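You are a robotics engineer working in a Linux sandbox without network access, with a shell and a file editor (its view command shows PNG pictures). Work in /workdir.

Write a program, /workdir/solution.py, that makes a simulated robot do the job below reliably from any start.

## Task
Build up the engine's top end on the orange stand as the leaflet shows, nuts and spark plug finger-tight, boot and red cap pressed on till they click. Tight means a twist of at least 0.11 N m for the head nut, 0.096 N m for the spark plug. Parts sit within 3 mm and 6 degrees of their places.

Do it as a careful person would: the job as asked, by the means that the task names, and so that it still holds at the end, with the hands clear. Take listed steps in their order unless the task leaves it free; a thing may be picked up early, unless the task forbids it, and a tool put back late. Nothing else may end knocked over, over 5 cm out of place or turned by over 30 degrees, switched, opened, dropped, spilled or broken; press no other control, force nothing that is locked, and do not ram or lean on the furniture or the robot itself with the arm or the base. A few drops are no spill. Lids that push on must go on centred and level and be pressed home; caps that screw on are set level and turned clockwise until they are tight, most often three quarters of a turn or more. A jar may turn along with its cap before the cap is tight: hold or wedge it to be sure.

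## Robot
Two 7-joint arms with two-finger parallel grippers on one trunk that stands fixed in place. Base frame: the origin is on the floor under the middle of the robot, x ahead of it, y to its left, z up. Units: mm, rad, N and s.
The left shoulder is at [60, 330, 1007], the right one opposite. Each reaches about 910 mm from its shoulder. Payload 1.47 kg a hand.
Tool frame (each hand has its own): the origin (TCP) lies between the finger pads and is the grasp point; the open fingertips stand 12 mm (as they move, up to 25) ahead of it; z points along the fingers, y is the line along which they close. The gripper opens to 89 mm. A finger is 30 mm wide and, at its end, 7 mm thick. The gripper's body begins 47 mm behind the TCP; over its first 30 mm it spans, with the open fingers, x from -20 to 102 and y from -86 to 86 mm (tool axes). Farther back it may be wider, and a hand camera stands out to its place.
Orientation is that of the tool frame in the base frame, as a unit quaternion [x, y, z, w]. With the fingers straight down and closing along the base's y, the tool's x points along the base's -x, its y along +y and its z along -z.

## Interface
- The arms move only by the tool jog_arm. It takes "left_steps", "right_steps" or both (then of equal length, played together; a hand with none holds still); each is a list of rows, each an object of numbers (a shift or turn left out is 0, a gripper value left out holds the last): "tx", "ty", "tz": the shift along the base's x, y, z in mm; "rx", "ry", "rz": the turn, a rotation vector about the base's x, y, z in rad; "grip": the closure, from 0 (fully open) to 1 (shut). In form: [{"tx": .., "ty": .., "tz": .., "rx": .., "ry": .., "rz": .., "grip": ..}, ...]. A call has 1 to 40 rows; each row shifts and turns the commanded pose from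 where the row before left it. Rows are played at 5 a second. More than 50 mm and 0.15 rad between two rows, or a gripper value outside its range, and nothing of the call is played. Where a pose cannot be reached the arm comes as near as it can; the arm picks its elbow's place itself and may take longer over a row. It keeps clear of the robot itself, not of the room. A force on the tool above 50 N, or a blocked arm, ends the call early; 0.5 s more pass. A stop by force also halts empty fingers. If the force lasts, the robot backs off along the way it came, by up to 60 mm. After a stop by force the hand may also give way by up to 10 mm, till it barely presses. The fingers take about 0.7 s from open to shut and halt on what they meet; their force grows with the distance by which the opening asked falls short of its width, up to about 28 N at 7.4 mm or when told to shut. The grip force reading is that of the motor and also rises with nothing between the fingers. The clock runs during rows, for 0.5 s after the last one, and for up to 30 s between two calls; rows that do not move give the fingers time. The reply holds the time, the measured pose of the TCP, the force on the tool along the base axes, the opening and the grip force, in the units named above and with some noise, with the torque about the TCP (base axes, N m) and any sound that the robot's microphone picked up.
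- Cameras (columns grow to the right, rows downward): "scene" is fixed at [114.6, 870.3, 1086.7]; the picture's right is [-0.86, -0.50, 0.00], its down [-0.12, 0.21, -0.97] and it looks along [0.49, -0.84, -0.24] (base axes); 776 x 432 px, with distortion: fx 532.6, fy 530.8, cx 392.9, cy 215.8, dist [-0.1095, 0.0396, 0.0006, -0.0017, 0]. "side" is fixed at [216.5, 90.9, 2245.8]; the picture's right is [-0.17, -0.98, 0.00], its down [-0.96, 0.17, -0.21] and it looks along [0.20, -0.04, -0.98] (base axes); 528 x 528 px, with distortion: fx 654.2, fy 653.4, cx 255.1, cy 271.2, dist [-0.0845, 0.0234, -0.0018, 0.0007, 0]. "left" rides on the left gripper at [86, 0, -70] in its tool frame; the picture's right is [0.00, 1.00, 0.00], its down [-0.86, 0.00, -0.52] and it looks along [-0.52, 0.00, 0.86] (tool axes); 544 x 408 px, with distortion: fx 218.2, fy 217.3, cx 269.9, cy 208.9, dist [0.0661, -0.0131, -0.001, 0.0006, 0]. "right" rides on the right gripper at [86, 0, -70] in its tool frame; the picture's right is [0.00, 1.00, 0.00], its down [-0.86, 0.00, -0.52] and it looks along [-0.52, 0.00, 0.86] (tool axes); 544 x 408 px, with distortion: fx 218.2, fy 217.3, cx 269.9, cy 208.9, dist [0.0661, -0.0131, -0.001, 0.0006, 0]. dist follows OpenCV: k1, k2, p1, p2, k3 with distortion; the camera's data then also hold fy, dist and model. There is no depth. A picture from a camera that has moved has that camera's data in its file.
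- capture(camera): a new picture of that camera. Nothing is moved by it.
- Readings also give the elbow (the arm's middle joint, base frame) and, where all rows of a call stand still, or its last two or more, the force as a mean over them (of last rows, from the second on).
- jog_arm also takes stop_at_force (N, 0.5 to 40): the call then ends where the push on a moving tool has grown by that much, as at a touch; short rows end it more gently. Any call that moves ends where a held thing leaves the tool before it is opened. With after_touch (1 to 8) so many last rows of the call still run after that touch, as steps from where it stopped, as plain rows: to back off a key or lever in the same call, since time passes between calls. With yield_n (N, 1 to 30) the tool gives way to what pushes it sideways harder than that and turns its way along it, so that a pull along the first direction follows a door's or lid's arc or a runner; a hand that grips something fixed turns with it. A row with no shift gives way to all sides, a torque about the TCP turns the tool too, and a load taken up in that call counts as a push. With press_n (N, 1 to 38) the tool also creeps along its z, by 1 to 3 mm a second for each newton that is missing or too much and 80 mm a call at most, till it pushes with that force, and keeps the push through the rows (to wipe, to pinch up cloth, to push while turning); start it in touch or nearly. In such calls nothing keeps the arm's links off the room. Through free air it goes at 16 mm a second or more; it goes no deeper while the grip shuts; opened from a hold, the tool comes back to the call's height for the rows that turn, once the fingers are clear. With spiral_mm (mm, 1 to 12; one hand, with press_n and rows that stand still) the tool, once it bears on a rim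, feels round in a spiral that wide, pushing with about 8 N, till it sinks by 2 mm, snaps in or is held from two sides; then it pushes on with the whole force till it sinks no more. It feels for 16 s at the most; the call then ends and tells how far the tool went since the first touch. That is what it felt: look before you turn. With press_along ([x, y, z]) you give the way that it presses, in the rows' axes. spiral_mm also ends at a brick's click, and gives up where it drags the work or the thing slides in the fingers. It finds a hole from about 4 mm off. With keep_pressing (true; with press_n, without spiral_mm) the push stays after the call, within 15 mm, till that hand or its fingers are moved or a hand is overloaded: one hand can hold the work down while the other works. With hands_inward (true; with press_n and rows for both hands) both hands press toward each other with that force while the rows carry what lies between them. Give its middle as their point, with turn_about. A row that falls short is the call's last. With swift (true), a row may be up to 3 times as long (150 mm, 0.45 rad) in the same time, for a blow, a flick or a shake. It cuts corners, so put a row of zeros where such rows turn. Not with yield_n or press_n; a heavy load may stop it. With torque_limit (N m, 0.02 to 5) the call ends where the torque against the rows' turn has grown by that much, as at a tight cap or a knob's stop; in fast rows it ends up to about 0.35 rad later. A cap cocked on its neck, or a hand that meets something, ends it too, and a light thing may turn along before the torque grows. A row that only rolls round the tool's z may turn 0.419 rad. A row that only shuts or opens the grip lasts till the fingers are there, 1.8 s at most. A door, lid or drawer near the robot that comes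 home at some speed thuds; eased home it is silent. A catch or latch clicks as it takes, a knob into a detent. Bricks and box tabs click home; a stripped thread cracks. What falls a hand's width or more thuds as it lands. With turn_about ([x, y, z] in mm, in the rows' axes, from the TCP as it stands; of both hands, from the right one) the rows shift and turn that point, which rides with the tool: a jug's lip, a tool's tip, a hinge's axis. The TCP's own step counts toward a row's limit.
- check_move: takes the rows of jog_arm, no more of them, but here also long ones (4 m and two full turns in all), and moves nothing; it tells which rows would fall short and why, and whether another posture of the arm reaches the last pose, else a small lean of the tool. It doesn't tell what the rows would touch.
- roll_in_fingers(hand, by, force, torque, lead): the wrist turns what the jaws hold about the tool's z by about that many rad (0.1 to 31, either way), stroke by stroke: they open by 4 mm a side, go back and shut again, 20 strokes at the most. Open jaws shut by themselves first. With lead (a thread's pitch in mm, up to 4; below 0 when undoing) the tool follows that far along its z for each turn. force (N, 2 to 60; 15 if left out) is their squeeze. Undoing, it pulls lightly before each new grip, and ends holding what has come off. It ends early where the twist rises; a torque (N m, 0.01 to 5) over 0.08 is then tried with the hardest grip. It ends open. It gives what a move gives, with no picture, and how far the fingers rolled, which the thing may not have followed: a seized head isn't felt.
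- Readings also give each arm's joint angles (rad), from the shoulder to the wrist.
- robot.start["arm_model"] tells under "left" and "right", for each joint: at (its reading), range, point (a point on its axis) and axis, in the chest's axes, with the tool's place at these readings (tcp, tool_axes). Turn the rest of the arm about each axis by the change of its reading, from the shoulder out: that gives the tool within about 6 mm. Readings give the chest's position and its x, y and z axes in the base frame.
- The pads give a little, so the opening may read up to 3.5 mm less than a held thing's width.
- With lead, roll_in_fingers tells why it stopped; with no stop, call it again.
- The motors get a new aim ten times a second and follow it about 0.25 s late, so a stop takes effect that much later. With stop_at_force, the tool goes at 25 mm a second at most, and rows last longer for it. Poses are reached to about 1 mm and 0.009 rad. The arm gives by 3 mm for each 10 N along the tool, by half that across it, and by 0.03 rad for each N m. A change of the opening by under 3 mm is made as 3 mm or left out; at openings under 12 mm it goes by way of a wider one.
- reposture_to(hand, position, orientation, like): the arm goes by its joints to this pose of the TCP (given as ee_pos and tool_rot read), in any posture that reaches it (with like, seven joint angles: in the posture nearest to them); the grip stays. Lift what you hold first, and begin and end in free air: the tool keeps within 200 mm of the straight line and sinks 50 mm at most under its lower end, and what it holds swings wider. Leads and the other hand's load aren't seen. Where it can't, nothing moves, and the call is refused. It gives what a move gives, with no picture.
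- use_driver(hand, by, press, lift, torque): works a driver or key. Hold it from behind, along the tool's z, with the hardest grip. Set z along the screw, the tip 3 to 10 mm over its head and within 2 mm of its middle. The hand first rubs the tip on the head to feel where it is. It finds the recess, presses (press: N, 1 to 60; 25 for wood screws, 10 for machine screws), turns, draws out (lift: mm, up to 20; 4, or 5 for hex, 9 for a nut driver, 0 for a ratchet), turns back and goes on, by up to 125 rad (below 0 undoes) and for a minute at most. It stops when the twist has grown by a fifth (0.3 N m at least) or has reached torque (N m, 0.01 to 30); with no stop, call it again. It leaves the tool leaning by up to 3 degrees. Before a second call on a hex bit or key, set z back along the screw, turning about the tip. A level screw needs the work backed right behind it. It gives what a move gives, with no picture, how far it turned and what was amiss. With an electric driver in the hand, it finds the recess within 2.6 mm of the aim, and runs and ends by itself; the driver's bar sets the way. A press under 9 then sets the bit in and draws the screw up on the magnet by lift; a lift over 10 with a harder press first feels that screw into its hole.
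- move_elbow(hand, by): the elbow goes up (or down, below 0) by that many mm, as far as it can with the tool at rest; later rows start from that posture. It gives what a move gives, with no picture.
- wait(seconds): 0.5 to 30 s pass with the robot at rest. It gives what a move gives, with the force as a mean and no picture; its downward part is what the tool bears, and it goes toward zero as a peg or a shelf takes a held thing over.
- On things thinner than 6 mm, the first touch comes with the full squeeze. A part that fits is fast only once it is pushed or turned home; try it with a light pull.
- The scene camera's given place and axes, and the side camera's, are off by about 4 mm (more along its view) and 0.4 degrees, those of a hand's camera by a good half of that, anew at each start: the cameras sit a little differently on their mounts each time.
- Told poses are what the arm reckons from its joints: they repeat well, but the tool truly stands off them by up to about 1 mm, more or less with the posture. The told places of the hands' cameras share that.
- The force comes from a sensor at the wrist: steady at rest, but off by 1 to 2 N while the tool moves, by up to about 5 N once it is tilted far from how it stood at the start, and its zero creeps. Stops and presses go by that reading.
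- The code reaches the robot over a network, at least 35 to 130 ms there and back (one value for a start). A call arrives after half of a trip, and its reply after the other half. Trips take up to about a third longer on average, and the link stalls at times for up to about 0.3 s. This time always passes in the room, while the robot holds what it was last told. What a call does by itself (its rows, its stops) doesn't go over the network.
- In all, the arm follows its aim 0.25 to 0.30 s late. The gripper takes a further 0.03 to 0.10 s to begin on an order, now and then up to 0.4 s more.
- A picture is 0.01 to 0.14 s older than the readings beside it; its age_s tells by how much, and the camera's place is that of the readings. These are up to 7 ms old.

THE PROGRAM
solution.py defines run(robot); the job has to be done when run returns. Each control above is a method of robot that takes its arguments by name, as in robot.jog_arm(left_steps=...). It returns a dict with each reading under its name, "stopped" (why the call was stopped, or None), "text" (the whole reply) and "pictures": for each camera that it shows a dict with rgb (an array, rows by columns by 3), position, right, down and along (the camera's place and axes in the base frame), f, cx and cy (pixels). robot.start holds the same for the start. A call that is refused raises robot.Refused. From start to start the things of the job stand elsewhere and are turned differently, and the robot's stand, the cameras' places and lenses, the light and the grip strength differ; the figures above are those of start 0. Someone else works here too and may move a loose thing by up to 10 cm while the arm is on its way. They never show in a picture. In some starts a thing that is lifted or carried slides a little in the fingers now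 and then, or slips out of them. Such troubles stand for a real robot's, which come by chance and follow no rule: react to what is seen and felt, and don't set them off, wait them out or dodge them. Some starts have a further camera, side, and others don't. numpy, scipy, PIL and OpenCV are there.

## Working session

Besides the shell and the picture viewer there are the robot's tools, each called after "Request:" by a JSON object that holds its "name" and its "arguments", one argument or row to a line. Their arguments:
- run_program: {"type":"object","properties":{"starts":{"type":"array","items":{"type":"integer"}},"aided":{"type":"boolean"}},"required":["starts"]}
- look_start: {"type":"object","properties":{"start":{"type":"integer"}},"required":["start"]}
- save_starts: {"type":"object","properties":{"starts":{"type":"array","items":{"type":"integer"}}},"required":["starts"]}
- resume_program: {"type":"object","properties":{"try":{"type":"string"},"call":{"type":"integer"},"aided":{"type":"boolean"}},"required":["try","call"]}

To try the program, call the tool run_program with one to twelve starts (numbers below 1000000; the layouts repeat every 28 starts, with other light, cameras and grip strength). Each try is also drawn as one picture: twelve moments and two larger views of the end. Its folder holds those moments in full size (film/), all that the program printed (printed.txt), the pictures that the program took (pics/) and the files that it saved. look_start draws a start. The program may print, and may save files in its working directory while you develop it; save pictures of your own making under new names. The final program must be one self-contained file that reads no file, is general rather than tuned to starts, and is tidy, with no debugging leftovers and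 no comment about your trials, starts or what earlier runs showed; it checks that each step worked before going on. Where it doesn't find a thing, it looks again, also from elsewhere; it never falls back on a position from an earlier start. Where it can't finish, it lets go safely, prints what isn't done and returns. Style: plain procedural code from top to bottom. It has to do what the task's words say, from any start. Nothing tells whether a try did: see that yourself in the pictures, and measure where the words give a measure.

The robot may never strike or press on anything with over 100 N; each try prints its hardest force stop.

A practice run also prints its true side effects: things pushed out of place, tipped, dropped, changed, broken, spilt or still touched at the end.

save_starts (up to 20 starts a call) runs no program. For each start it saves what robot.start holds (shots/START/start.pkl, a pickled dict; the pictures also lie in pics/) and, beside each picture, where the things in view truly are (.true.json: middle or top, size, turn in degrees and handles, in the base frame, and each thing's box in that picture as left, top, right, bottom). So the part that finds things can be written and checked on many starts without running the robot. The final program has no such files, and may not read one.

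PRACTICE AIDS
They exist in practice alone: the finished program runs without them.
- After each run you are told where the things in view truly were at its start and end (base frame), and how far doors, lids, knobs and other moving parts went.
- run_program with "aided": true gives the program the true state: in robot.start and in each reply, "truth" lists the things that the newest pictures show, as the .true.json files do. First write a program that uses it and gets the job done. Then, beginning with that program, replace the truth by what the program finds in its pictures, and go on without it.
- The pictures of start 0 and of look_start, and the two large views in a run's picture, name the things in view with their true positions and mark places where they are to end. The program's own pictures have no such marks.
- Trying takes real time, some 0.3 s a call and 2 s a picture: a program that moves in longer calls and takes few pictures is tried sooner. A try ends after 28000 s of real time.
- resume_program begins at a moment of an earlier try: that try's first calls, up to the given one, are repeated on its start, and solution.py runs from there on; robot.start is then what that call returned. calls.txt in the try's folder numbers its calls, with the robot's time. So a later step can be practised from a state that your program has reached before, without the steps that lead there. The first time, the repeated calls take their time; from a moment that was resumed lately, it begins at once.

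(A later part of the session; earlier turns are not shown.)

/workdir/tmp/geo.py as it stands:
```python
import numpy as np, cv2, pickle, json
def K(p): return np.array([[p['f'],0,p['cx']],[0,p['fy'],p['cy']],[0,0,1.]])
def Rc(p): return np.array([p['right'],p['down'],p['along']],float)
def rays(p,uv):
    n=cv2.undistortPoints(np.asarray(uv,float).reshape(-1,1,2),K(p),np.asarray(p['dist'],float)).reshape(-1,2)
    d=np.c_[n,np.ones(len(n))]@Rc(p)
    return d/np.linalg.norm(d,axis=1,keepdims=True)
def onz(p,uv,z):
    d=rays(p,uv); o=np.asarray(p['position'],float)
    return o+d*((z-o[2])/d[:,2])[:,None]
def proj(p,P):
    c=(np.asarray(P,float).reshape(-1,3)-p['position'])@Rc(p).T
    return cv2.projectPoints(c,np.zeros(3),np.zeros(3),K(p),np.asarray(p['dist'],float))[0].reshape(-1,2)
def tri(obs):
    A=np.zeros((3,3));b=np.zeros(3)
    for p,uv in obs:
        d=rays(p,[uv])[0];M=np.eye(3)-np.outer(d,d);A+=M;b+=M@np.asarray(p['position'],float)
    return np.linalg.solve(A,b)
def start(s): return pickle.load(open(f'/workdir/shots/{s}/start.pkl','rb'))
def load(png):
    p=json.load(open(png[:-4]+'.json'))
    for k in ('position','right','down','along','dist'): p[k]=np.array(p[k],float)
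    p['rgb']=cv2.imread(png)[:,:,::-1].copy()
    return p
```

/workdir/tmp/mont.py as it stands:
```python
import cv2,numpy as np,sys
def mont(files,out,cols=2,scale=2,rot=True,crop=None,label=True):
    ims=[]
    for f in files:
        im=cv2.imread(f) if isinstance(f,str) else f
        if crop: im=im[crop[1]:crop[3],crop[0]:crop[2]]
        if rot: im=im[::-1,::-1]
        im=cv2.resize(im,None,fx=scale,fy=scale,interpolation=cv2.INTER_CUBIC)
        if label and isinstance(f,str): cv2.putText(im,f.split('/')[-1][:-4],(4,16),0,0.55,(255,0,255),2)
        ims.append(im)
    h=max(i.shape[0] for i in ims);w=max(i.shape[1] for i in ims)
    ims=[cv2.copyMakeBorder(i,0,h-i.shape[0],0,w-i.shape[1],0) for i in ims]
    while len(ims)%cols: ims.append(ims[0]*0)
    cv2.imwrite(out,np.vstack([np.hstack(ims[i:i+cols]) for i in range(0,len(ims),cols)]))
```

Request:
{"name": "run_program", "arguments": {
  "starts": [0,3,5,6,8,23],
  "aided": true
}}

```text
start 0: the program ran to its end; ended at 51 s after 46 calls; force stops 0; side effects: none; picture: runs/006_start0/film.png
truly, at the start (base frame, mm): crankcase middle [663.0, -11.0, 823.0], turned -84.0 degrees; base gasket middle [715.0, 317.0, 758.0], turned -90.0 degrees; cylinder barrel middle [712.0, 166.0, 779.0], turned -90.0 degrees; hollow dowel middle [787.0, 122.0, 757.0], turned -152.0 degrees; hollow dowel middle [490.0, 400.0, 748.0], turned 176.0 degrees; hollow dowel middle [542.0, 400.0, 748.0], turned 127.0 degrees; hollow dowel middle [515.0, 86.0, 748.0], turned 27.0 degrees; head gasket middle [759.0, -412.0, 752.0], turned -36.0 degrees; cylinder head middle [709.0, -203.0, 762.0], turned -87.0 degrees; copper washer middle [600.0, -180.0, 758.0], turned -87.0 degrees; copper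 washer middle [604.0, -239.0, 758.0], turned -87.0 degrees; copper washer middle [607.0, -299.0, 758.0], turned -87.0 degrees; copper washer middle [611.0, -359.0, 758.0], turned -87.0 degrees; head nut middle [489.0, -161.0, 755.0], turned 118.0 degrees; head nut middle [653.0, -388.0, 755.0], turned 55.0 degrees; head nut middle [502.0, -272.0, 755.0], turned 45.0 degrees
truly, at the end (base frame, mm): crankcase middle [663.0, -11.0, 823.0], turned -84.0 degrees; base gasket middle [715.0, 317.0, 758.0], turned -90.0 degrees; cylinder barrel middle [712.0, 166.0, 779.0], turned -90.0 degrees; hollow dowel middle [787.0, 122.0, 757.0], turned -152.0 degrees; hollow dowel middle [490.0, 400.0, 748.0], turned 176.0 degrees; hollow dowel middle [542.0, 400.0, 748.0], turned 127.0 degrees; hollow dowel middle [515.0, 86.0, 748.0], turned 27.0 degrees; head gasket middle [759.0, -412.0, 752.0], turned -36.0 degrees; cylinder head middle [709.0, -203.0, 762.0], turned -87.0 degrees; copper washer middle [600.0, -180.0, 758.0], turned -87.0 degrees; copper washer middle [604.0, -239.0, 758.0], turned -87.0 degrees; copper washer middle [607.0, -299.0, 758.0], turned -87.0 degrees; copper washer middle [611.0, -359.0, 758.0], turned -87.0 degrees; head nut middle [489.0, -161.0, 755.0], turned 118.0 degrees; head nut middle [653.0, -388.0, 755.0], turned 55.0 degrees; head nut middle [502.0, -272.0, 755.0], turned 45.0 degrees

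start 3: the program ran to its end; ended at 48 s after 46 calls; force stops 0; side effects: none; picture: runs/006_start3/film.png
truly, at the start (base frame, mm): crankcase middle [707.0, 79.0, 823.0], turned 169.0 degrees; base gasket middle [592.0, 500.0, 748.0], turned 78.0 degrees; cylinder barrel middle [712.0, 266.0, 779.0], turned -90.0 degrees; hollow dowel middle [481.0, 399.0, 748.0], turned 171.0 degrees; hollow dowel middle [545.0, 261.0, 757.0], turned 16.0 degrees; hollow dowel middle [645.0, 380.0, 757.0], turned 127.0 degrees; hollow dowel middle [531.0, 206.0, 757.0], turned 41.0 degrees; head gasket middle [736.0, -333.0, 751.0], turned 21.0 degrees; cylinder head middle [712.0, -112.0, 762.0], turned -90.0 degrees; copper washer middle [605.0, -82.0, 758.0], turned -90.0 degrees; copper washer middle [605.0, -142.0, 758.0], turned -90.0 degrees; copper washer middle [605.0, -202.0, 758.0], turned -90.0 degrees; copper washer middle [605.0, -262.0, 758.0], turned -90.0 degrees; head nut middle [544.0, 46.0, 746.0], turned -56.0 degrees; head nut middle [515.0, -122.0, 755.0], turned 2.0 degrees; head nut middle [569.0, -285.0, 755.0], turned -74.0 degrees
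truly, at the end (base frame, mm): crankcase middle [707.0, 79.0, 823.0], turned 169.0 degrees; base gasket middle [592.0, 500.0, 748.0], turned 78.0 degrees; cylinder barrel middle [712.0, 266.0, 779.0], turned -90.0 degrees; hollow dowel middle [481.0, 399.0, 748.0], turned 171.0 degrees; hollow dowel middle [545.0, 261.0, 757.0], turned 16.0 degrees; hollow dowel middle [645.0, 380.0, 757.0], turned 127.0 degrees; hollow dowel middle [531.0, 206.0, 757.0], turned 41.0 degrees; head gasket middle [736.0, -333.0, 751.0], turned 21.0 degrees; cylinder head middle [712.0, -112.0, 762.0], turned -90.0 degrees; copper washer middle [605.0, -82.0, 758.0], turned -90.0 degrees; copper washer middle [605.0, -142.0, 758.0], turned -90.0 degrees; copper washer middle [605.0, -202.0, 758.0], turned -90.0 degrees; copper washer middle [605.0, -262.0, 758.0], turned -90.0 degrees; head nut middle [544.0, 46.0, 746.0], turned -56.0 degrees; head nut middle [515.0, -122.0, 755.0], turned 2.0 degrees; head nut middle [569.0, -285.0, 755.0], turned -74.0 degrees

start 5: the program ran to its end; ended at 45 s after 46 calls; force stops 0; side effects: none; picture: runs/006_start5/film.png
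truly, at the start (base frame, mm): crankcase middle [700.0, 93.0, 823.0], turned 94.0 degrees; base gasket middle [815.0, 417.0, 758.0], turned -90.0 degrees; cylinder barrel middle [690.0, 507.0, 777.0], turned 164.0 degrees; hollow dowel middle [775.0, 341.0, 757.0], turned -163.0 degrees; hollow dowel middle [608.0, 351.0, 757.0], turned 180.0 degrees; hollow dowel middle [629.0, 208.0, 757.0], turned 122.0 degrees; hollow dowel middle [728.0, 418.0, 757.0], turned -139.0 degrees; head gasket middle [784.0, -337.0, 750.0], turned 70.0 degrees; cylinder head middle [812.0, -112.0, 762.0], turned -90.0 degrees; copper washer middle [705.0, -82.0, 758.0], turned -90.0 degrees; copper washer middle [705.0, -142.0, 758.0], turned -90.0 degrees; copper washer middle [705.0, -202.0, 758.0], turned -90.0 degrees; copper washer middle [705.0, -262.0, 758.0], turned -90.0 degrees; head nut middle [761.0, -25.0, 753.0], turned 3.0 degrees; head nut middle [581.0, -215.0, 746.0], turned -178.0 degrees; head nut middle [665.0, -317.0, 755.0], turned -131.0 degrees
truly, at the end (base frame, mm): crankcase middle [700.0, 93.0, 823.0], turned 94.0 degrees; base gasket middle [815.0, 417.0, 758.0], turned -90.0 degrees; cylinder barrel middle [690.0, 507.0, 777.0], turned 164.0 degrees; hollow dowel middle [775.0, 341.0, 757.0], turned -163.0 degrees; hollow dowel middle [608.0, 351.0, 757.0], turned 180.0 degrees; hollow dowel middle [629.0, 208.0, 757.0], turned 122.0 degrees; hollow dowel middle [728.0, 418.0, 757.0], turned -139.0 degrees; head gasket middle [784.0, -337.0, 750.0], turned 70.0 degrees; cylinder head middle [812.0, -112.0, 762.0], turned -90.0 degrees; copper washer middle [705.0, -82.0, 758.0], turned -90.0 degrees; copper washer middle [705.0, -142.0, 758.0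], turned -90.0 degrees; copper washer middle [705.0, -202.0, 758.0], turned -90.0 degrees; copper washer middle [705.0, -262.0, 758.0], turned -90.0 degrees; head nut middle [761.0, -25.0, 753.0], turned 3.0 degrees; head nut middle [581.0, -215.0, 746.0], turned -178.0 degrees; head nut middle [665.0, -317.0, 755.0], turned -131.0 degrees

start 6: the program ran to its end; ended at 43 s after 46 calls; force stops 0; side effects: none; picture: runs/006_start6/film.png
truly, at the start (base frame, mm): crankcase middle [597.0, 112.0, 823.0], turned -88.0 degrees; base gasket middle [531.0, 510.0, 755.0], turned -173.0 degrees; cylinder barrel middle [581.0, 371.0, 779.0], turned -60.0 degrees; hollow dowel middle [587.0, 254.0, 748.0], turned 85.0 degrees; hollow dowel middle [429.0, 471.0, 757.0], turned 146.0 degrees; hollow dowel middle [390.0, 523.0, 757.0], turned 0.0 degrees; hollow dowel middle [406.0, 271.0, 757.0], turned 14.0 degrees; head gasket middle [581.0, -275.0, 752.0], turned -42.0 degrees; cylinder head middle [595.0, -99.0, 762.0], turned 27.0 degrees; copper washer middle [505.0, -32.0, 758.0], turned -90.0 degrees; copper washer middle [505.0, -92.0, 758.0], turned -90.0 degrees; copper washer middle [505.0, -152.0, 758.0], turned -90.0 degrees; copper washer middle [505.0, -212.0, 758.0], turned -90.0 degrees; head nut middle [389.0, 129.0, 746.0], turned 73.0 degrees; head nut middle [378.0, -43.0, 746.0], turned -21.0 degrees; head nut middle [415.0, -257.0, 755.0], turned 107.0 degrees
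truly, at the end (base frame, mm): crankcase middle [597.0, 112.0, 823.0], turned -88.0 degrees; base gasket middle [531.0, 510.0, 755.0], turned -173.0 degrees; cylinder barrel middle [581.0, 371.0, 779.0], turned -60.0 degrees; hollow dowel middle [587.0, 254.0, 748.0], turned 85.0 degrees; hollow dowel middle [429.0, 471.0, 757.0], turned 146.0 degrees; hollow dowel middle [390.0, 523.0, 757.0], turned 0.0 degrees; hollow dowel middle [406.0, 271.0, 757.0], turned 14.0 degrees; head gasket middle [581.0, -275.0, 752.0], turned -42.0 degrees; cylinder head middle [595.0, -99.0, 762.0], turned 27.0 degrees; copper washer middle [505.0, -32.0, 758.0], turned -90.0 degrees; copper washer middle [505.0, -92.0, 758.0], turned -90.0 degrees; copper washer middle [505.0, -152.0, 758.0], turned -90.0 degrees; copper washer middle [505.0, -212.0, 758.0], turned -90.0 degrees; head nut middle [389.0, 129.0, 746.0], turned 73.0 degrees; head nut middle [378.0, -43.0, 746.0], turned -21.0 degrees; head nut middle [415.0, -257.0, 755.0], turned 107.0 degrees

start 8: the program ran to its end; ended at 45 s after 46 calls; force stops 0; side effects: none; picture: runs/006_start8/film.png
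truly, at the start (base frame, mm): crankcase middle [581.0, 174.0, 823.0], turned -90.0 degrees; base gasket middle [615.0, 529.0, 758.0], turned -90.0 degrees; cylinder barrel middle [570.0, 410.0, 779.0], turned 86.0 degrees; hollow dowel middle [477.0, 570.0, 757.0], turned -136.0 degrees; hollow dowel middle [633.0, 285.0, 746.0], turned 180.0 degrees; hollow dowel middle [546.0, 548.0, 757.0], turned -131.0 degrees; hollow dowel middle [438.0, 582.0, 757.0], turned 15.0 degrees; head gasket middle [551.0, -209.0, 754.0], turned 149.0 degrees; cylinder head middle [615.0, -9.0, 762.0], turned -90.0 degrees; copper washer middle [508.0, 22.0, 758.0], turned -90.0 degrees; copper washer middle [508.0, -38.0, 758.0], turned -90.0 degrees; copper washer middle [508.0, -98.0, 758.0], turned -90.0 degrees; copper washer middle [508.0, -158.0, 758.0], turned -90.0 degrees; head nut middle [423.0, 115.0, 746.0], turned 76.0 degrees; head nut middle [394.0, -34.0, 755.0], turned -172.0 degrees; head nut middle [632.0, -189.0, 755.0], turned -171.0 degrees
truly, at the end (base frame, mm): crankcase middle [581.0, 174.0, 823.0], turned -90.0 degrees; base gasket middle [615.0, 529.0, 758.0], turned -90.0 degrees; cylinder barrel middle [570.0, 410.0, 779.0], turned 86.0 degrees; hollow dowel middle [477.0, 570.0, 757.0], turned -136.0 degrees; hollow dowel middle [633.0, 285.0, 746.0], turned 180.0 degrees; hollow dowel middle [546.0, 548.0, 757.0], turned -131.0 degrees; hollow dowel middle [438.0, 582.0, 757.0], turned 15.0 degrees; head gasket middle [551.0, -209.0, 754.0], turned 149.0 degrees; cylinder head middle [615.0, -9.0, 762.0], turned -90.0 degrees; copper washer middle [508.0, 22.0, 758.0], turned -90.0 degrees; copper washer middle [508.0, -38.0, 758.0], turned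 -90.0 degrees; copper washer middle [508.0, -98.0, 758.0], turned -90.0 degrees; copper washer middle [508.0, -158.0, 758.0], turned -90.0 degrees; head nut middle [423.0, 115.0, 746.0], turned 76.0 degrees; head nut middle [394.0, -34.0, 755.0], turned -172.0 degrees; head nut middle [632.0, -189.0, 755.0], turned -171.0 degrees

start 23: the program ran to its end; ended at 49 s after 46 calls; force stops 0; side effects: none; picture: runs/006_start23/film.png
truly, at the start (base frame, mm): crankcase middle [760.0, 91.0, 823.0], turned -91.0 degrees; base gasket middle [690.0, 455.0, 754.0], turned -145.0 degrees; cylinder barrel middle [826.0, 242.0, 779.0], turned -172.0 degrees; hollow dowel middle [649.0, 229.0, 757.0], turned 91.0 degrees; hollow dowel middle [623.0, 316.0, 757.0], turned -142.0 degrees; hollow dowel middle [591.0, 197.0, 757.0], turned 48.0 degrees; hollow dowel middle [618.0, 369.0, 757.0], turned 157.0 degrees; head gasket middle [775.0, -312.0, 754.0], turned -33.0 degrees; cylinder head middle [744.0, -135.0, 762.0], turned -88.0 degrees; copper washer middle [655.0, -82.0, 758.0], turned -90.0 degrees; copper washer middle [655.0, -142.0, 758.0], turned -90.0 degrees; copper washer middle [655.0, -202.0, 758.0], turned -90.0 degrees; copper washer middle [655.0, -262.0, 758.0], turned -90.0 degrees; head nut middle [765.0, -52.0, 755.0], turned 15.0 degrees; head nut middle [526.0, -293.0, 746.0], turned -150.0 degrees; head nut middle [669.0, -315.0, 755.0], turned -110.0 degrees
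truly, at the end (base frame, mm): crankcase middle [760.0, 91.0, 823.0], turned -91.0 degrees; base gasket middle [690.0, 455.0, 754.0], turned -145.0 degrees; cylinder barrel middle [826.0, 242.0, 779.0], turned -172.0 degrees; hollow dowel middle [649.0, 229.0, 757.0], turned 91.0 degrees; hollow dowel middle [623.0, 316.0, 757.0], turned -142.0 degrees; hollow dowel middle [591.0, 197.0, 757.0], turned 48.0 degrees; hollow dowel middle [618.0, 369.0, 757.0], turned 157.0 degrees; head gasket middle [775.0, -312.0, 754.0], turned -33.0 degrees; cylinder head middle [744.0, -135.0, 762.0], turned -88.0 degrees; copper washer middle [655.0, -82.0, 758.0], turned -90.0 degrees; copper washer middle [655.0, -142.0, 758.0], turned -90.0 degrees; copper washer middle [655.0, -202.0, 758.0], turned -90.0 degrees; copper washer middle [655.0, -262.0, 758.0], turned -90.0 degrees; head nut middle [765.0, -52.0, 755.0], turned 15.0 degrees; head nut middle [526.0, -293.0, 746.0], turned -150.0 degrees; head nut middle [669.0, -315.0, 755.0], turned -110.0 degrees
```

```bash
cd /workdir; ls runs; cat runs/*/time.txt; cat runs/006*/log.txt
```

```text
003_start1
004_start0
005_start0
006_start0
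006_start23
006_start3
006_start5
006_start6
006_start8
t 118.9403030872345
t 116.16785001754761
t 110.58406066894531
t 107.79922914505005
t 90.4113757610321
t 92.7218267917633
right -> [ 430 -330 1000] err [-0.2 -0.6  0.1] [0.004 0.    0.   ] None 1.5 [1.225, -0.733, -0.96, 2.264, -0.588, 1.389, -2.615]
left -> [559. -11. 960.] err [0.7 0.3 0.3] [0.002 0.002 0.002] None 3.4 [0.717, 0.478, -0.155, 1.424, 0.075, 1.248, -2.587]
left -> [559. 189. 920.] err [-0.4 -1.   0.2] [-0.002  0.     0.   ] None 5.2 [0.487, 0.209, -0.225, 1.925, 0.058, 1.011, -2.906]
left -> [559. 369. 920.] err [ 0.1 -1.  -0.4] [ 0.     0.    -0.004] None 7.9 [-0.944, 0.239, 0.925, 1.997, -0.223, 1.011, -3.058]
left -> [679. 369. 920.] err [-0.8  2.8 -0.1] [ 0.     0.    -0.002] None 10.2 [-0.6, 0.681, 0.761, 1.403, -0.475, 1.244, -2.944]
left -> [679. 189. 920.] err [ 1.4 -0.8 -0.7] [0.    0.002 0.004] None 12.9 [-0.264, 0.747, 0.75, 1.293, -0.504, 1.292, -2.648]
left -> [659. -11. 960.] err [-0.2  0.5  1.7] [ 0.    -0.006 -0.004] None 15.6 [0.307, 1.014, 0.668, 0.62, -0.557, 1.611, -2.471]
left -> [626.9 252.9 866.2] err [-0.5 -1.  -0.1] [-0.003  0.001  0.   ] None 17.8 [-0.417, 0.534, 0.656, 1.738, -0.375, 0.998, -1.977]
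left -> [584.7 266.3 866.2] err [ 0.   0.  -1.2] [-0.004  0.001  0.002] None 20.9 [-0.354, 0.351, 0.515, 1.948, -0.213, 0.897, -1.127]
left -> [547.9 235.4 866.2] err [-0.4 -0.5  0.4] [0.    0.    0.001] None 23.3 [-0.188, 0.229, 0.398, 2.084, -0.117, 0.85, -0.072]
left -> [500.4 219.  835. ] err [ 0.   0.6 -0.2] [ 0.001  0.001 -0.004] None 25.3 [-0.117, 0.031, 0.29, 2.595, -0.752, 0.117, 0.897]
left -> [534.1 191.5 857.6] err [-0.2  0.6  0.6] [-0.001  0.002  0.005] None 27.9 [-0.068, 0.141, 0.365, 2.269, -0.182, 0.581, 1.051]
left -> [508.2 255.8 835.2] err [ 0.5 -0.4 -0.4] [ 0.    -0.003 -0.002] None 31.8 [-0.166, 0.061, 0.169, 2.553, -1.344, 0.01, 0.468]
left -> [ 430  330 1000] err [ 0.4 -0.5 -0.8] [ 0.002 -0.004 -0.003] None 35.0 [0.047, -0.358, -0.038, 2.306, -0.017, 1.19, -1.382]
right -> [ 559. -201.  920.] err [-0.7  0.6  0.9] [0.    0.006 0.   ] None 36.7 [2.309, -0.503, -1.89, 1.908, -0.529, 1.129, -2.517]
right -> [ 559. -381.  920.] err [-0.1 -0.1  0. ] [0.004 0.    0.004] None 38.5 [1.866, -0.487, -1.815, 1.969, -0.529, 1.107, -2.868]
right -> [ 679. -381.  920.] err [0.7 0.1 0.1] [ 0.     0.    -0.002] None 39.9 [2.391, -0.815, -2.112, 1.37, -0.696, 1.339, -2.848]
right -> [ 679. -201.  920.] err [-0.7 -1.5 -0.6] [-0.002 -0.002  0.   ] None 42.4 [2.719, -0.836, -2.142, 1.314, -0.696, 1.351, -2.576]
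right -> [ 626.9 -237.1  866.2] err [-0.1  2.3  0.1] [ 0.002  0.001 -0.004] None 45.3 [2.353, -1.464, -1.396, 1.635, -1.45, 1.737, -3.056]
right -> [ 584.7 -223.7  866.2] err [ 41.6 -12.2   0. ] [ 0.003  0.    -0.955] None 47.1 [2.37, -1.559, -1.314, 1.637, -1.539, 1.826, -3.061]
right -> [ 547.9 -254.6  866.2] err [78.5 18.6  0. ] [ 0.000e+00  2.000e-03 -2.002e+00] None 48.2 [2.37, -1.557, -1.314, 1.637, -1.538, 1.826, -3.06]
right -> [ 500.4 -271.   835. ] err [126.   35.   31.2] [ 0.511  0.216 -2.306] None 49.2 [2.37, -1.557, -1.314, 1.637, -1.538, 1.826, -3.06]
right -> [ 534.1 -298.5  857.6] err [92.3 62.5  8.6] [ 0.257  0.026 -2.952] None 50.2 [2.37, -1.557, -1.314, 1.637, -1.538, 1.826, -3.06]
right -> [ 508.2 -234.2  835.2] err [116.3  -1.9  30.6] [ 0.383  0.418 -1.433] None 51.3 [2.388, -1.637, -1.244, 1.651, -1.62, 1.901, -3.063]
right -> [ 430 -330 1000] err [ 0.2 -0.6 -0.2] [0.002 0.002 0.002] None 1.6 [0.862, -0.497, -0.731, 2.286, -0.339, 1.258, -2.841]
left -> [656.  91. 960.] err [-0.5 -0.3  0.4] [0.    0.002 0.   ] None 3.5 [0.534, 0.642, -0.239, 1.176, 0.147, 1.34, -2.834]
left -> [656. 291. 920.] err [ 0.5 -1.2 -0.4] [0. 0. 0.] None 5.8 [0.028, 0.469, 0.049, 1.548, -0.024, 1.124, -3.06]
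left -> [656. 471. 920.] err [-0.1 -1.5  0.5] [-0.002 -0.004 -0.002] None 7.5 [-0.855, 0.7, 0.885, 1.445, -0.55, 1.253, -3.06]
left -> [736. 471. 920.] err [0.  3.5 0.3] [ 0.    -0.002  0.004] None 9.3 [-0.586, 1.131, 1.107, 0.757, -0.944, 1.6, -3.061]
left -> [736. 291. 920.] err [ 0.1  2.4 -0.6] [0.006 0.    0.002] None 10.9 [-0.419, 1.084, 1.14, 0.929, -0.939, 1.559, -2.744]
left -> [736.  91. 960.] err [ -0.9  67.2 -14.5] [-0.006  0.002 -0.002] None 13.4 [0.082, 1.187, 1.002, 0.38, -0.909, 1.733, -2.738]
left -> [723.9 354.9 866.2] err [-0.3 -1.3  0.1] [0.002 0.001 0.002] None 15.3 [-0.562, 1.007, 0.963, 1.157, -0.794, 1.342, -2.035]
left -> [681.7 368.3 866.2] err [0.3 1.9 0.3] [ 0.007 -0.004  0.002] None 17.3 [-0.675, 0.81, 0.88, 1.452, -0.656, 1.183, -1.096]
left -> [644.9 337.4 866.2] err [-0.1 -0.6  0.7] [ 0.002 -0.002  0.001] None 19.6 [-0.644, 0.627, 0.785, 1.669, -0.499, 1.054, -0.047]
left -> [597.4 321.  835. ] err [-0.4  0.  -0.3] [-0.    -0.003 -0.008] None 21.2 [-0.635, 0.304, 0.579, 2.314, -0.719, 0.171, 0.562]
left -> [631.1 293.5 857.6] err [-0.1 -0.6 -0.2] [-0.     0.     0.007] None 22.8 [-0.48, 0.422, 0.592, 1.953, -0.379, 0.689, 0.942]
left -> [605.2 357.8 835.2] err [0.  1.3 0.2] [ 0.001 -0.001 -0.002] None 25.6 [-0.763, 0.351, 0.586, 2.292, -1.019, 0.077, -0.129]
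left -> [ 430  330 1000] err [ 0.  -1.6  0.4] [ 0.002 -0.007 -0.006] None 27.5 [-2.065, 0.618, 2.269, 2.281, -0.482, 1.314, -0.967]
right -> [656. -99. 920.] err [ 1.2 -0.3  0.4] [0.    0.    0.002] None 30.4 [0.789, 0.726, -0.648, 1.274, 0.433, 1.279, -3.0]
right -> [ 656. -279.  920.] err [-0.5 -1.2  1. ] [-0.002  0.    -0.006] None 32.0 [0.105, 0.468, -0.024, 1.546, 0.01, 1.126, -3.06]
right -> [ 736. -279.  920.] err [-0.5  2.2 -0.5] [ 0.     0.002 -0.004] None 33.8 [0.084, 0.826, -0.012, 0.972, 0.009, 1.347, -3.065]
right -> [736. -99. 920.] err [ -1.9 -23.1  -1.7] [0.    0.    0.002] None 36.0 [0.293, 1.147, 0.028, 0.4, -0.026, 1.593, -2.838]
right -> [ 723.9 -135.1  866.2] err [ 3.7  2.9 15.1] [ 0.005 -0.002 -0.226] None 38.0 [-0.154, 1.316, 1.452, 0.798, -1.304, 1.66, -3.058]
right -> [ 681.7 -121.7  866.2] err [44.1 -9.1 15.2] [ 6.000e-03  1.000e-03 -1.159e+00] None 38.9 [-0.159, 1.428, 1.726, 0.81, -1.571, 1.775, -3.065]
right -> [ 644.9 -152.6  866.2] err [79.7 20.5 14.9] [ 0.006  0.004 -2.208] None 39.7 [-0.169, 1.429, 1.724, 0.827, -1.567, 1.775, -3.056]
right -> [ 597.4 -169.   835. ] err [127.1  37.   46. ] [ 0.559  0.172 -2.496] None 40.5 [-0.168, 1.429, 1.724, 0.827, -1.567, 1.775, -3.065]
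right -> [ 631.1 -196.5  857.6] err [-1.3  0.4  0.3] [ 0.003 -0.001  0.003] None 45.8 [-0.798, 1.543, 1.766, 1.796, -1.644, 1.656, 0.375]
right -> [ 605.2 -132.2  835.2] err [ 0.2  0.7 -1. ] [ 0.007  0.005 -0.002] None 48.6 [-0.826, 1.684, 1.7, 2.133, -2.096, 1.581, 2.126]
right -> [ 430 -330 1000] err [0.1 0.2 0.8] [ 0.002  0.    -0.002] None 2.4 [0.857, -0.497, -0.726, 2.286, -0.337, 1.258, -2.838]
left -> [603.  79. 960.] err [-1.   0.6 -1.1] [0.002 0.002 0.   ] None 4.5 [0.798, 0.485, -0.476, 1.468, 0.227, 1.246, -2.847]
left -> [603. 279. 920.] err [ 0.7 -1.8  0.8] [0. 0. 0.] None 7.0 [0.145, 0.293, -0.054, 1.803, 0.019, 1.045, -3.058]
left -> [603. 459. 920.] err [ 1.  -0.4 -0.7] [0. 0. 0.] None 9.4 [-1.038, 0.532, 0.983, 1.726, -0.482, 1.147, -3.058]
left -> [723. 459. 920.] err [-0.8  2.4  1.9] [ 0.    -0.002  0.   ] None 11.5 [-0.606, 0.962, 0.864, 0.965, -0.679, 1.457, -3.065]
left -> [723. 279. 920.] err [ 0.3  1.  -0.9] [0. 0. 0.] None 13.9 [-0.391, 0.93, 0.901, 1.063, -0.688, 1.426, -2.768]
left -> [703.  79. 960.] err [ 0.1 -0.1 -0.1] [0.    0.    0.002] None 15.8 [0.157, 1.07, 0.805, 0.55, -0.688, 1.662, -2.597]
left -> [670.9 342.9 866.2] err [-0.3 -2.1  0.4] [-0.001 -0.003 -0.004] None 17.9 [-0.621, 0.735, 0.815, 1.527, -0.571, 1.127, -2.047]
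left -> [628.7 356.3 866.2] err [-0.1 -0.1 -0.5] [ 0.003  0.    -0.   ] None 20.8 [-0.637, 0.541, 0.702, 1.751, -0.407, 1.002, -1.178]
left -> [591.9 325.4 866.2] err [0.  0.7 0.3] [-0.003 -0.004  0.001] None 23.0 [-0.494, 0.363, 0.546, 1.936, -0.234, 0.902, -0.178]
left -> [544.4 309.  835. ] err [-0.4 -0.5 -0.1] [-0.005 -0.001  0.005] None 24.5 [-0.398, 0.117, 0.38, 2.532, -0.421, 0.07, 0.389]
left -> [578.1 281.5 857.6] err [ 0.3  0.7 -0.1] [ 0.005  0.002 -0.007] None 26.9 [-0.284, 0.223, 0.387, 2.173, -0.185, 0.597, 0.836]
left -> [552.2 345.8 835.2] err [-0.3 -0.5  0.2] [ 0.002 -0.002 -0.004] None 29.8 [-0.525, 0.164, 0.34, 2.515, -0.841, -0.065, -0.229]
left -> [ 430  330 1000] err [-0.7  0.2 -0.4] [0.003 0.    0.007] None 32.5 [-0.431, -0.387, 0.377, 2.302, 0.147, 1.208, -1.522]
right -> [ 603. -111.  920.] err [-0.1  0.7 -0.6] [ 0.     0.002 -0.002] None 34.6 [0.932, 0.524, -0.689, 1.599, 0.358, 1.15, -2.979]
right -> [ 603. -291.  920.] err [-0.3 -1.   0.9] [-0.002  0.002  0.006] None 36.4 [0.023, 0.288, 0.052, 1.81, -0.019, 1.044, -3.063]
right -> [ 723. -291.  920.] err [-0.5  0.1 -0.8] [ 0.    -0.004 -0.004] None 38.6 [0.024, 0.742, 0.058, 1.114, -0.04, 1.285, -3.061]
right -> [ 723. -111.  920.] err [-0.5 -0.2  0.4] [ 0.    -0.004  0.004] None 40.4 [0.281, 0.979, 0.103, 0.703, -0.086, 1.459, -2.8]
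right -> [ 670.9 -147.1  866.2] err [2.1 2.1 1.1] [-0.002 -0.001 -0.017] None 43.0 [-0.445, 1.393, 1.641, 1.283, -1.421, 1.689, -3.058]
right -> [ 628.7 -133.7  866.2] err [ 44.2 -11.1   0.8] [-0.002  0.001 -0.966] None 44.0 [-0.438, 1.456, 1.723, 1.281, -1.503, 1.749, -3.061]
right -> [ 591.9 -164.6  866.2] err [80.5 18.   1.2] [-2.000e-03  0.000e+00 -2.013e+00] None 45.6 [-0.438, 1.484, 1.758, 1.285, -1.538, 1.777, -3.061]
right -> [ 544.4 -181.   835. ] err [128.1  34.2  32.4] [ 0.511  0.208 -2.316] None 46.4 [-0.438, 1.482, 1.758, 1.285, -1.538, 1.777, -3.061]
right -> [ 578.1 -208.5  857.6] err [94.3 61.7  9.7] [ 0.257  0.018 -2.962] None 47.4 [-0.438, 1.482, 1.758, 1.285, -1.538, 1.777, -3.061]
right -> [ 552.2 -144.2  835.2] err [120.4  -4.3  31.1] [ 0.389  0.42  -1.455] None 48.2 [-0.443, 1.484, 1.756, 1.288, -1.538, 1.773, -3.061]
right -> [ 430 -330 1000] err [-0.6 -0.2 -0.3] [0.002 0.    0.002] None 1.4 [1.227, -0.737, -0.962, 2.265, -0.592, 1.391, -2.611]
left -> [596.  93. 960.] err [ 0.6 -0.4  0.9] [0.    0.002 0.004] None 4.0 [0.623, 0.414, -0.258, 1.527, 0.11, 1.216, -2.791]
left -> [596. 293. 920.] err [-0.1 -1.4  0.1] [-0.004 -0.004 -0.01 ] None 5.8 [-0.016, 0.264, 0.094, 1.848, -0.026, 1.026, -3.063]
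left -> [596. 473. 920.] err [ 0.  -0.1 -2. ] [0.006 0.    0.004] None 8.3 [-1.112, 0.548, 1.038, 1.745, -0.52, 1.15, -3.054]
left -> [716. 473. 920.] err [0.7 0.4 1.2] [-0.002  0.002 -0.002] None 9.6 [-0.658, 0.974, 0.929, 0.986, -0.728, 1.47, -3.065]
left -> [716. 293. 920.] err [-1.   1.7 -0.2] [-0.002  0.004 -0.002] None 12.1 [-0.469, 0.922, 0.965, 1.127, -0.721, 1.422, -2.763]
left -> [696.  93. 960.] err [ 0.7  1.2 -0.4] [ 0.004 -0.004  0.   ] None 14.6 [0.016, 0.988, 0.89, 0.782, -0.712, 1.59, -2.546]
left -> [663.9 356.9 866.2] err [-0.4 -1.1  1.2] [-0.    -0.004  0.   ] None 16.7 [-0.707, 0.745, 0.89, 1.56, -0.62, 1.134, -2.037]
left -> [621.7 370.3 866.2] err [-0.4 -1.1 -0.7] [-0.     0.003  0.002] None 19.6 [-0.707, 0.538, 0.749, 1.777, -0.428, 1.0, -1.185]
left -> [584.9 339.4 866.2] err [-0.2  0.6  0. ] [-0.    -0.002  0.001] None 21.9 [-0.597, 0.36, 0.628, 1.962, -0.265, 0.901, -0.182]
left -> [537.4 323.  835. ] err [0.4 0.6 0.8] [0.004 0.001 0.001] None 23.4 [-0.539, 0.101, 0.49, 2.559, -0.393, 0.065, 0.325]
left -> [571.1 295.5 857.6] err [-0.5 -0.3 -0.5] [ 0.002 -0.005  0.001] None 25.3 [-0.403, 0.202, 0.48, 2.215, -0.197, 0.574, 0.827]
left -> [545.2 359.8 835.2] err [ 0.2  0.6 -0.1] [ 0.003  0.003 -0.   ] None 28.3 [-0.661, 0.154, 0.45, 2.548, -0.737, -0.072, -0.36]
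left -> [ 430  330 1000] err [0.9 0.  0.2] [-0.     0.003  0.004] None 31.3 [-2.108, 0.579, 2.29, 2.276, -0.442, 1.302, -0.997]
right -> [596. -97. 920.] err [0.5 0.2 0. ] [-0.002  0.004  0.   ] None 33.3 [2.772, -0.682, -2.096, 1.58, -0.614, 1.244, -2.358]
right -> [ 596. -277.  920.] err [-0.1  0.9  0.3] [ 0.002 -0.006  0.004] None 35.0 [2.271, -0.538, -1.99, 1.82, -0.541, 1.136, -2.679]
right -> [ 716. -277.  920.] err [ 0.2 -1.1 -0.3] [ 0.     0.006 -0.002] None 36.4 [2.726, -0.913, -2.222, 1.107, -0.689, 1.421, -2.752]
right -> [716. -97. 920.] err [-1.2 -7.8  0.1] [ 0.004 -0.006 -0.002] None 38.3 [3.06, -1.29, -1.6, 0.735, -1.36, 1.751, -2.471]
right -> [ 663.9 -133.1  866.2] err [-0.1 -0.   0.2] [ 0.001 -0.008  0.003] None 40.2 [2.688, -1.354, -1.546, 1.332, -1.37, 1.639, -3.044]
right -> [ 621.7 -119.7  866.2] err [ 40.4 -12.6  -0.3] [ 0.005 -0.004 -0.926] None 41.1 [2.698, -1.473, -1.401, 1.332, -1.517, 1.752, -3.058]
right -> [ 584.9 -150.6  866.2] err [77.3 18.1 -0.2] [ 0.004 -0.003 -1.976] None 42.0 [2.7, -1.471, -1.403, 1.33, -1.517, 1.752, -3.058]
right -> [ 537.4 -167.   835. ] err [124.7  34.5  31. ] [ 0.51   0.216 -2.279] None 43.0 [2.7, -1.471, -1.403, 1.33, -1.517, 1.752, -3.058]
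right -> [ 571.1 -194.5  857.6] err [91.  62.   8.4] [ 0.262  0.025 -2.925] None 43.9 [2.7, -1.471, -1.403, 1.33, -1.517, 1.752, -3.058]
right -> [ 545.2 -130.2  835.2] err [117.   -4.   30.7] [ 0.383  0.424 -1.416] None 44.8 [2.693, -1.471, -1.403, 1.335, -1.517, 1.752, -3.058]
right -> [ 430 -330 1000] err [-0.2 -0.3 -0.5] [ 0.002 -0.002  0.002] None 1.4 [1.215, -0.724, -0.955, 2.267, -0.583, 1.381, -2.621]
left -> [493. 112. 960.] err [ 0.5 -0.1  0.4] [0.004 0.004 0.002] None 2.8 [0.716, 0.065, -0.255, 1.986, 0.016, 1.098, -2.686]
left -> [493. 312. 920.] err [-0.3 -0.1 -0.8] [-0.008 -0.008 -0.006] None 4.5 [0.653, -0.086, -0.604, 2.265, -0.051, 0.939, -3.067]
left -> [493. 492. 920.] err [ 0.6 -0.3  1. ] [ 0.    -0.002 -0.002] None 6.2 [1.349, -0.513, -1.559, 2.115, -0.581, 1.107, -3.065]
left -> [613. 492. 920.] err [-0.4  0.6 -0.3] [0.004 0.006 0.008] None 7.5 [1.963, -0.785, -1.906, 1.609, -0.768, 1.316, -2.955]
left -> [613. 312. 920.] err [-0.1  0.8 -0.1] [ 0.004 -0.002  0.004] None 9.2 [2.189, -0.721, -1.866, 1.73, -0.731, 1.258, -2.635]
left -> [593. 112. 960.] err [ 0.1 -0.1  0.3] [ 0.     0.    -0.006] None 11.6 [2.646, -0.721, -1.901, 1.55, -0.691, 1.372, -2.337]
left -> [560.9 375.9 866.2] err [ 0.7 -1.8  0.2] [-0.006 -0.002 -0.006] None 14.5 [1.974, -0.55, -1.944, 2.025, -0.616, 0.991, -2.019]
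left -> [518.7 389.3 866.2] err [-0.4  0.9  0.1] [ 0.004 -0.001 -0.002] None 17.3 [1.861, -0.283, -1.951, 2.21, -0.356, 0.853, -1.264]
left -> [481.9 358.4 866.2] err [-0.4 -0.3  0.6] [-0.001 -0.004  0.005] None 19.6 [1.84, 0.042, -1.908, 2.37, 0.058, 0.782, -0.456]
left -> [434.4 342.  835. ] err [0.3 0.8 0.1] [-0.001  0.001 -0.004] None 21.1 [2.429, 0.276, -2.244, 2.824, 1.129, 0.141, -0.887]
left -> [468.1 314.5 857.6] err [-0.2 -0.4  0.2] [ 0.003 -0.003  0.003] None 22.7 [1.913, 0.431, -1.838, 2.548, 0.696, 0.646, 0.152]
left -> [442.2 378.8 835.2] err [ 0.3 -0.5 -0.6] [0.002 0.009 0.004] None 25.8 [2.817, 0.133, -2.712, 2.751, 1.527, -0.005, -2.281]
left -> [ 430  330 1000] err [ 0.7 -1.  -0.2] [-0.004  0.001 -0.002] None 28.6 [2.393, 0.456, -2.499, 2.292, 0.286, 1.239, -1.651]
right -> [493. -78. 920.] err [0.4 0.  0.4] [ 0.004  0.004 -0.004] None 30.7 [2.569, -0.375, -1.936, 1.979, -0.398, 1.059, -2.325]
right -> [ 493. -258.  920.] err [-0.3 -0.8 -0.5] [-0.002 -0.004 -0.002] None 32.5 [1.613, -0.295, -1.382, 2.229, -0.349, 0.997, -2.707]
right -> [ 613. -258.  920.] err [0.  0.6 0.3] [-0.002  0.004  0.004] None 34.0 [2.396, -0.597, -2.049, 1.717, -0.569, 1.189, -2.644]
right -> [613. -78. 920.] err [-0.1  0.3 -0.2] [-0.004 -0.002  0.002] None 35.6 [2.875, -0.744, -2.142, 1.461, -0.639, 1.285, -2.351]
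right -> [ 560.9 -114.1  866.2] err [ 0.2 -0.7  0.2] [ 0.006  0.002 -0.006] None 37.7 [2.531, -0.838, -1.855, 1.817, -0.869, 1.194, -2.967]
right -> [ 518.7 -100.7  866.2] err [27.7 -8.6  0.3] [ 0.002  0.006 -0.635] None 38.9 [2.498, -1.489, -1.363, 1.815, -1.433, 1.749, -3.06]
right -> [ 481.9 -131.6  866.2] err [64.9 21.8 -0.2] [-1.000e-03  5.000e-03 -1.675e+00] None 40.0 [2.52, -1.576, -1.3, 1.81, -1.506, 1.834, -3.061]
right -> [ 434.4 -148.   835. ] err [112.4  37.9  31.2] [ 0.436  0.28  -1.989] None 40.8 [2.52, -1.576, -1.302, 1.81, -1.504, 1.834, -3.061]
right -> [ 468.1 -175.5  857.6] err [78.6 65.4  8.6] [ 0.223  0.063 -2.627] None 41.7 [2.52, -1.576, -1.302, 1.81, -1.504, 1.834, -3.061]
right -> [ 442.2 -111.2  835.2] err [103.5   1.7  30.9] [ 0.3    0.462 -1.117] None 42.6 [2.538, -1.644, -1.25, 1.82, -1.567, 1.899, -3.061]
right -> [ 430 -330 1000] err [-0.2 -0.1  0.2] [ 0.002 -0.002  0.002] None 1.4 [1.199, -0.71, -0.946, 2.267, -0.569, 1.374, -2.632]
left -> [477. 174. 960.] err [-0.6 -0.1  0.7] [0.    0.    0.004] None 2.7 [1.777, -0.339, -1.307, 2.128, -0.363, 1.131, -2.494]
left -> [477. 374. 920.] err [ 0.1 -0.6 -0.3] [-0.002 -0.004 -0.002] None 4.4 [1.363, -0.59, -1.326, 2.267, -0.641, 1.122, -2.749]
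left -> [477. 554. 920.] err [0.5 0.5 1. ] [ 0.002  0.006 -0.002] None 6.1 [1.306, -0.824, -1.504, 2.035, -0.862, 1.312, -3.018]
left -> [597. 554. 920.] err [-0.3  0.1 -0.6] [ 0.002  0.002 -0.002] None 7.4 [1.833, -0.906, -1.792, 1.573, -0.897, 1.396, -3.018]
left -> [597. 374. 920.] err [0.  0.9 0.1] [ 0.002 -0.002  0.   ] None 9.9 [1.977, -0.819, -1.717, 1.782, -0.843, 1.321, -2.677]
left -> [577. 174. 960.] err [-0.2 -1.3  0.3] [-0.006 -0.002 -0.002] None 11.8 [2.356, -0.756, -1.695, 1.714, -0.763, 1.377, -2.349]
left -> [544.9 437.9 866.2] err [0.9 0.1 0.8] [ 0.001 -0.002 -0.004] None 14.6 [1.745, -0.695, -1.792, 2.03, -0.785, 1.084, -2.035]
left -> [502.7 451.3 866.2] err [-0.4 -0.2 -0.6] [-0.     0.003  0.007] None 16.9 [1.58, -0.438, -1.778, 2.204, -0.548, 0.922, -1.255]
left -> [465.9 420.4 866.2] err [-0.4 -0.   0.2] [-0.002 -0.002 -0.001] None 19.4 [1.152, -0.159, -1.363, 2.388, -0.215, 0.798, -0.407]
left -> [418.4 404.  835. ] err [0.4 0.1 0.4] [ 0.002  0.001 -0.002] None 21.0 [0.436, -0.318, -0.897, 2.897, -0.768, 0.073, 0.269]
left -> [452.1 376.5 857.6] err [-1.5  0.9 -1. ] [-0.001  0.002  0.003] None 23.5 [0.613, -0.234, -0.77, 2.628, -0.272, 0.527, 0.682]
left -> [426.2 440.8 835.2] err [0.2 0.5 0.9] [-0.002  0.002  0.   ] None 26.5 [0.623, -0.286, -1.267, 2.85, -0.991, -0.061, -0.562]
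left -> [ 430  330 1000] err [ 0.2 -0.4  0. ] [-0.004 -0.002 -0.   ] None 28.6 [1.047, -0.595, -0.86, 2.278, -0.454, 1.306, -0.991]
right -> [477. -16. 920.] err [ 0.2 -0.1  0. ] [-0.002  0.006 -0.002] None 30.8 [1.571, 0.405, -1.047, 1.887, 0.398, 1.087, -2.775]
right -> [ 477. -196.  920.] err [-0.2  0.6  0.1] [ 0.006 -0.004  0.002] None 32.3 [1.63, -0.192, -1.279, 2.238, -0.218, 0.965, -2.663]
right -> [ 597. -196.  920.] err [ 0.2 -0.4  1.5] [0.    0.    0.002] None 34.6 [0.771, 0.375, -0.609, 1.761, 0.241, 1.079, -3.063]
right -> [597. -16. 920.] err [ 0.8 -0.5 -1.2] [0.    0.002 0.   ] None 37.1 [0.874, 0.614, -0.482, 1.396, 0.29, 1.204, -2.777]
right -> [544.9 -52.1 866.2] err [-0.6  1.2 -0.7] [-0.003 -0.008 -0.003] None 39.7 [-0.232, 0.581, 0.897, 1.798, -0.536, 1.019, -3.049]
right -> [502.7 -38.7 866.2] err [23.9 -7.   0.4] [ 0.007  0.002 -0.526] None 41.2 [-0.476, 1.555, 1.824, 1.766, -1.503, 1.808, -3.061]
right -> [465.9 -69.6 866.2] err [59.9 24.1 -0.2] [ 0.002 -0.    -1.573] None 42.1 [-0.475, 1.552, 1.82, 1.768, -1.501, 1.81, -3.058]
right -> [418.4 -86.  835. ] err [107.4  40.5  31. ] [ 0.421  0.292 -1.886] None 43.0 [-0.475, 1.552, 1.82, 1.768, -1.501, 1.81, -3.058]
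right -> [ 452.1 -113.5  857.6] err [73.7 68.   8.4] [ 0.223  0.07  -2.524] None 43.9 [-0.475, 1.552, 1.82, 1.768, -1.501, 1.81, -3.06]
right -> [426.2 -49.2 835.2] err [98.5  3.4 30.5] [ 0.273  0.477 -1.014] None 44.8 [-0.45, 1.641, 1.89, 1.772, -1.576, 1.895, -3.063]
```

```bash
cd /workdir/tmp; cat > ba.py <<'E'
from geo import *
import glob,sys
from scipy.spatial.transform import Rotation as Rot
from scipy.optimize import least_squares
def corr(p,c):
    q=dict(p);R=Rc(p)
    R2=Rot.from_rotvec(c[3:6]).as_matrix().T@R
    q['position']=p['position']+R.T@c[:3]
    q['right'],q['down'],q['along']=R2
    return q
def fingermask(im):
    m=np.full(im.shape[:2],255,np.uint8)
    cv2.fillPoly(m,[np.array([[0,408],[0,385],[60,340],[150,245],[195,245],[200,300],[150,408]]),np.array([[544,408],[544,385],[484,340],[394,245],[349,245],[344,300],[394,408]])],0)
    m[385:]=0
    return m
def calib(files):
    P=[load(f) for f in files]
    sift=cv2.SIFT_create(3000,contrastThreshold=0.015)
    F=[]
    for p in P:
        g=cv2.cvtColor(p['rgb'],cv2.COLOR_RGB2GRAY)
        k,d=sift.detectAndCompute(g,fingermask(g))
        F.append((np.array([a.pt for a in k])-0.25,d))
    bf=cv2.BFMatcher();M=[]
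    for i in range(len(P)):
        for j in range(i):
            b=P[i]['position']-P[j]['position']
            if np.linalg.norm(b)<15: continue
            m=[a for a,c in bf.knnMatch(F[i][1],F[j][1],k=2) if a.distance<0.7*c.distance]
            if not m: continue
            ui=F[i][0][[a.queryIdx for a in m]];uj=F[j][0][[a.trainIdx for a in m]]
            di=rays(P[i],ui);dj=rays(P[j],uj)
            n=np.cross(b,dj);n/=np.linalg.norm(n,axis=1)[:,None]
            ok=abs((n*di).sum(1))<0.04
            if ok.sum()>5: M.append((i,j,di[ok]@Rc(P[i]).T,dj[ok]@Rc(P[j]).T))
    def res(c):
        Q=[corr(p,c) for p in P];out=[]
        for i,j,a,b_ in M:
            b=Q[i]['position']-Q[j]['position'];di=a@Rc(Q[i]);dj=b_@Rc(Q[j])
            out.append(218*(np.cross(b,dj)*di).sum(1)/np.sqrt((np.cross(b,dj)**2).sum(1)+(np.cross(b,di)**2).sum(1)))
        return np.concatenate(out)
    s=least_squares(res,np.zeros(6),loss='cauchy',f_scale=0.4,x_scale=[1,1,1,.005,.005,.005])
    r=res(s.x);cov=np.linalg.inv(s.jac.T@s.jac)*0.3**2
    print(len(r),np.median(abs(res(np.zeros(6)))).round(2),np.median(abs(r)).round(2),s.x[:3].round(2),np.degrees(s.x[3:]).round(2),'sd',np.sqrt(np.diag(cov))[:3].round(2))
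    return s.x
if __name__=='__main__':
    C={}
    for h in ('left','right'):
        C[0,h]=calib(sorted(glob.glob(f'/workdir/runs/00[456]_start0/pics/*{h}.png')))
    for s in (0,3,5,6,8,23):
        c=calib(sorted(glob.glob(f'/workdir/runs/006_start{s}/pics/*left.png')))
        if s: C[s,'left']=c
    pickle.dump(C,open('cal.pkl','wb'))
E
python3 ba.py
```

```text
26293 0.32 0.23 [ 0.07 -1.79  1.79] [-0.19  0.18  0.15] sd [0.03 0.04 0.03]
2917 0.48 0.39 [ -1.84 -19.84  35.78] [-0.08  0.22  0.21] sd [0.1  4.14 6.85]
1810 0.53 0.32 [-0.12 -1.91  1.29] [-0.23  0.2   0.25] sd [0.08 0.14 0.28]
1100 0.38 0.28 [-0.02 -1.11  1.78] [-0.2  -0.17 -0.07] sd [0.1  0.16 0.31]
1064 0.74 0.29 [ 1.2   0.44 -1.63] [-0.35  0.12  0.2 ] sd [0.09 0.13 0.32]
1301 0.58 0.3 [ 1.41  0.21 -6.74] [-0.29 -0.1   0.26] sd [0.1  0.17 0.44]
1346 0.37 0.23 [-0.95 -2.72  3.17] [0.06 0.11 0.27] sd [0.09 0.19 0.4 ]
1377 0.66 0.43 [-1.65  0.53 -4.1 ] [-0.05  0.02  0.17] sd [0.09 0.18 0.39]
```

```bash
cd /workdir/tmp; cat > f1.py <<'E'
from ba import *
C=pickle.load(open('cal.pkl','rb'))
files=sorted(glob.glob('/workdir/runs/00[46]_start0/pics/*left.png'))
ims=np.array([cv2.imread(f) for f in files]).astype(np.float32)
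mean=ims.mean(0)
g=(255*(mean/255)**0.5).astype(np.uint8)
crop=g[230:408,0:272]
big=cv2.resize(crop,None,fx=6,fy=6,interpolation=cv2.INTER_CUBIC)
p=load(files[0]);p.update(position=np.array([86.,0,-70]),right=np.array([0,1.,0]),down=np.array([-.8557,0,-.5175]),along=np.array([-.5175,0,.8557]))
p=corr(p,C[0,'left'])
def dr(P,col):
    uv=(proj(p,P)-[0,230]+.5)*6-.5
    cv2.polylines(big,[np.round(uv).astype(np.int32)],True,col,1)
for y in (-44.4,-51.4):
    dr([[15,y,12],[-15,y,12],[-15,y,-25],[15,y,-25]],(0,0,255))
for u in range(0,272,20): cv2.putText(big,str(u),(u*6,12),0,.4,(255,0,0),1)
for v in range(240,408,20): cv2.putText(big,str(v),(0,(v-230)*6+6),0,.4,(255,0,0),1)
cv2.imwrite('a.png',big)
E
python3 f1.py; python3 -c "
from mont import *
mont(['/workdir/runs/005_start0/pics/021_left.png'],'b.png',1,1.5,rot=False)
im=cv2.imread('/workdir/shots/0/pics/000_scene.png')
a=cv2.resize(im[0:150,390:610],None,fx=4.08,fy=4.08,interpolation=cv2.INTER_CUBIC)
b=cv2.imread('b.png');cv2.imwrite('b.png',np.hstack([a,b]))
"
```

```text
(no output)
```

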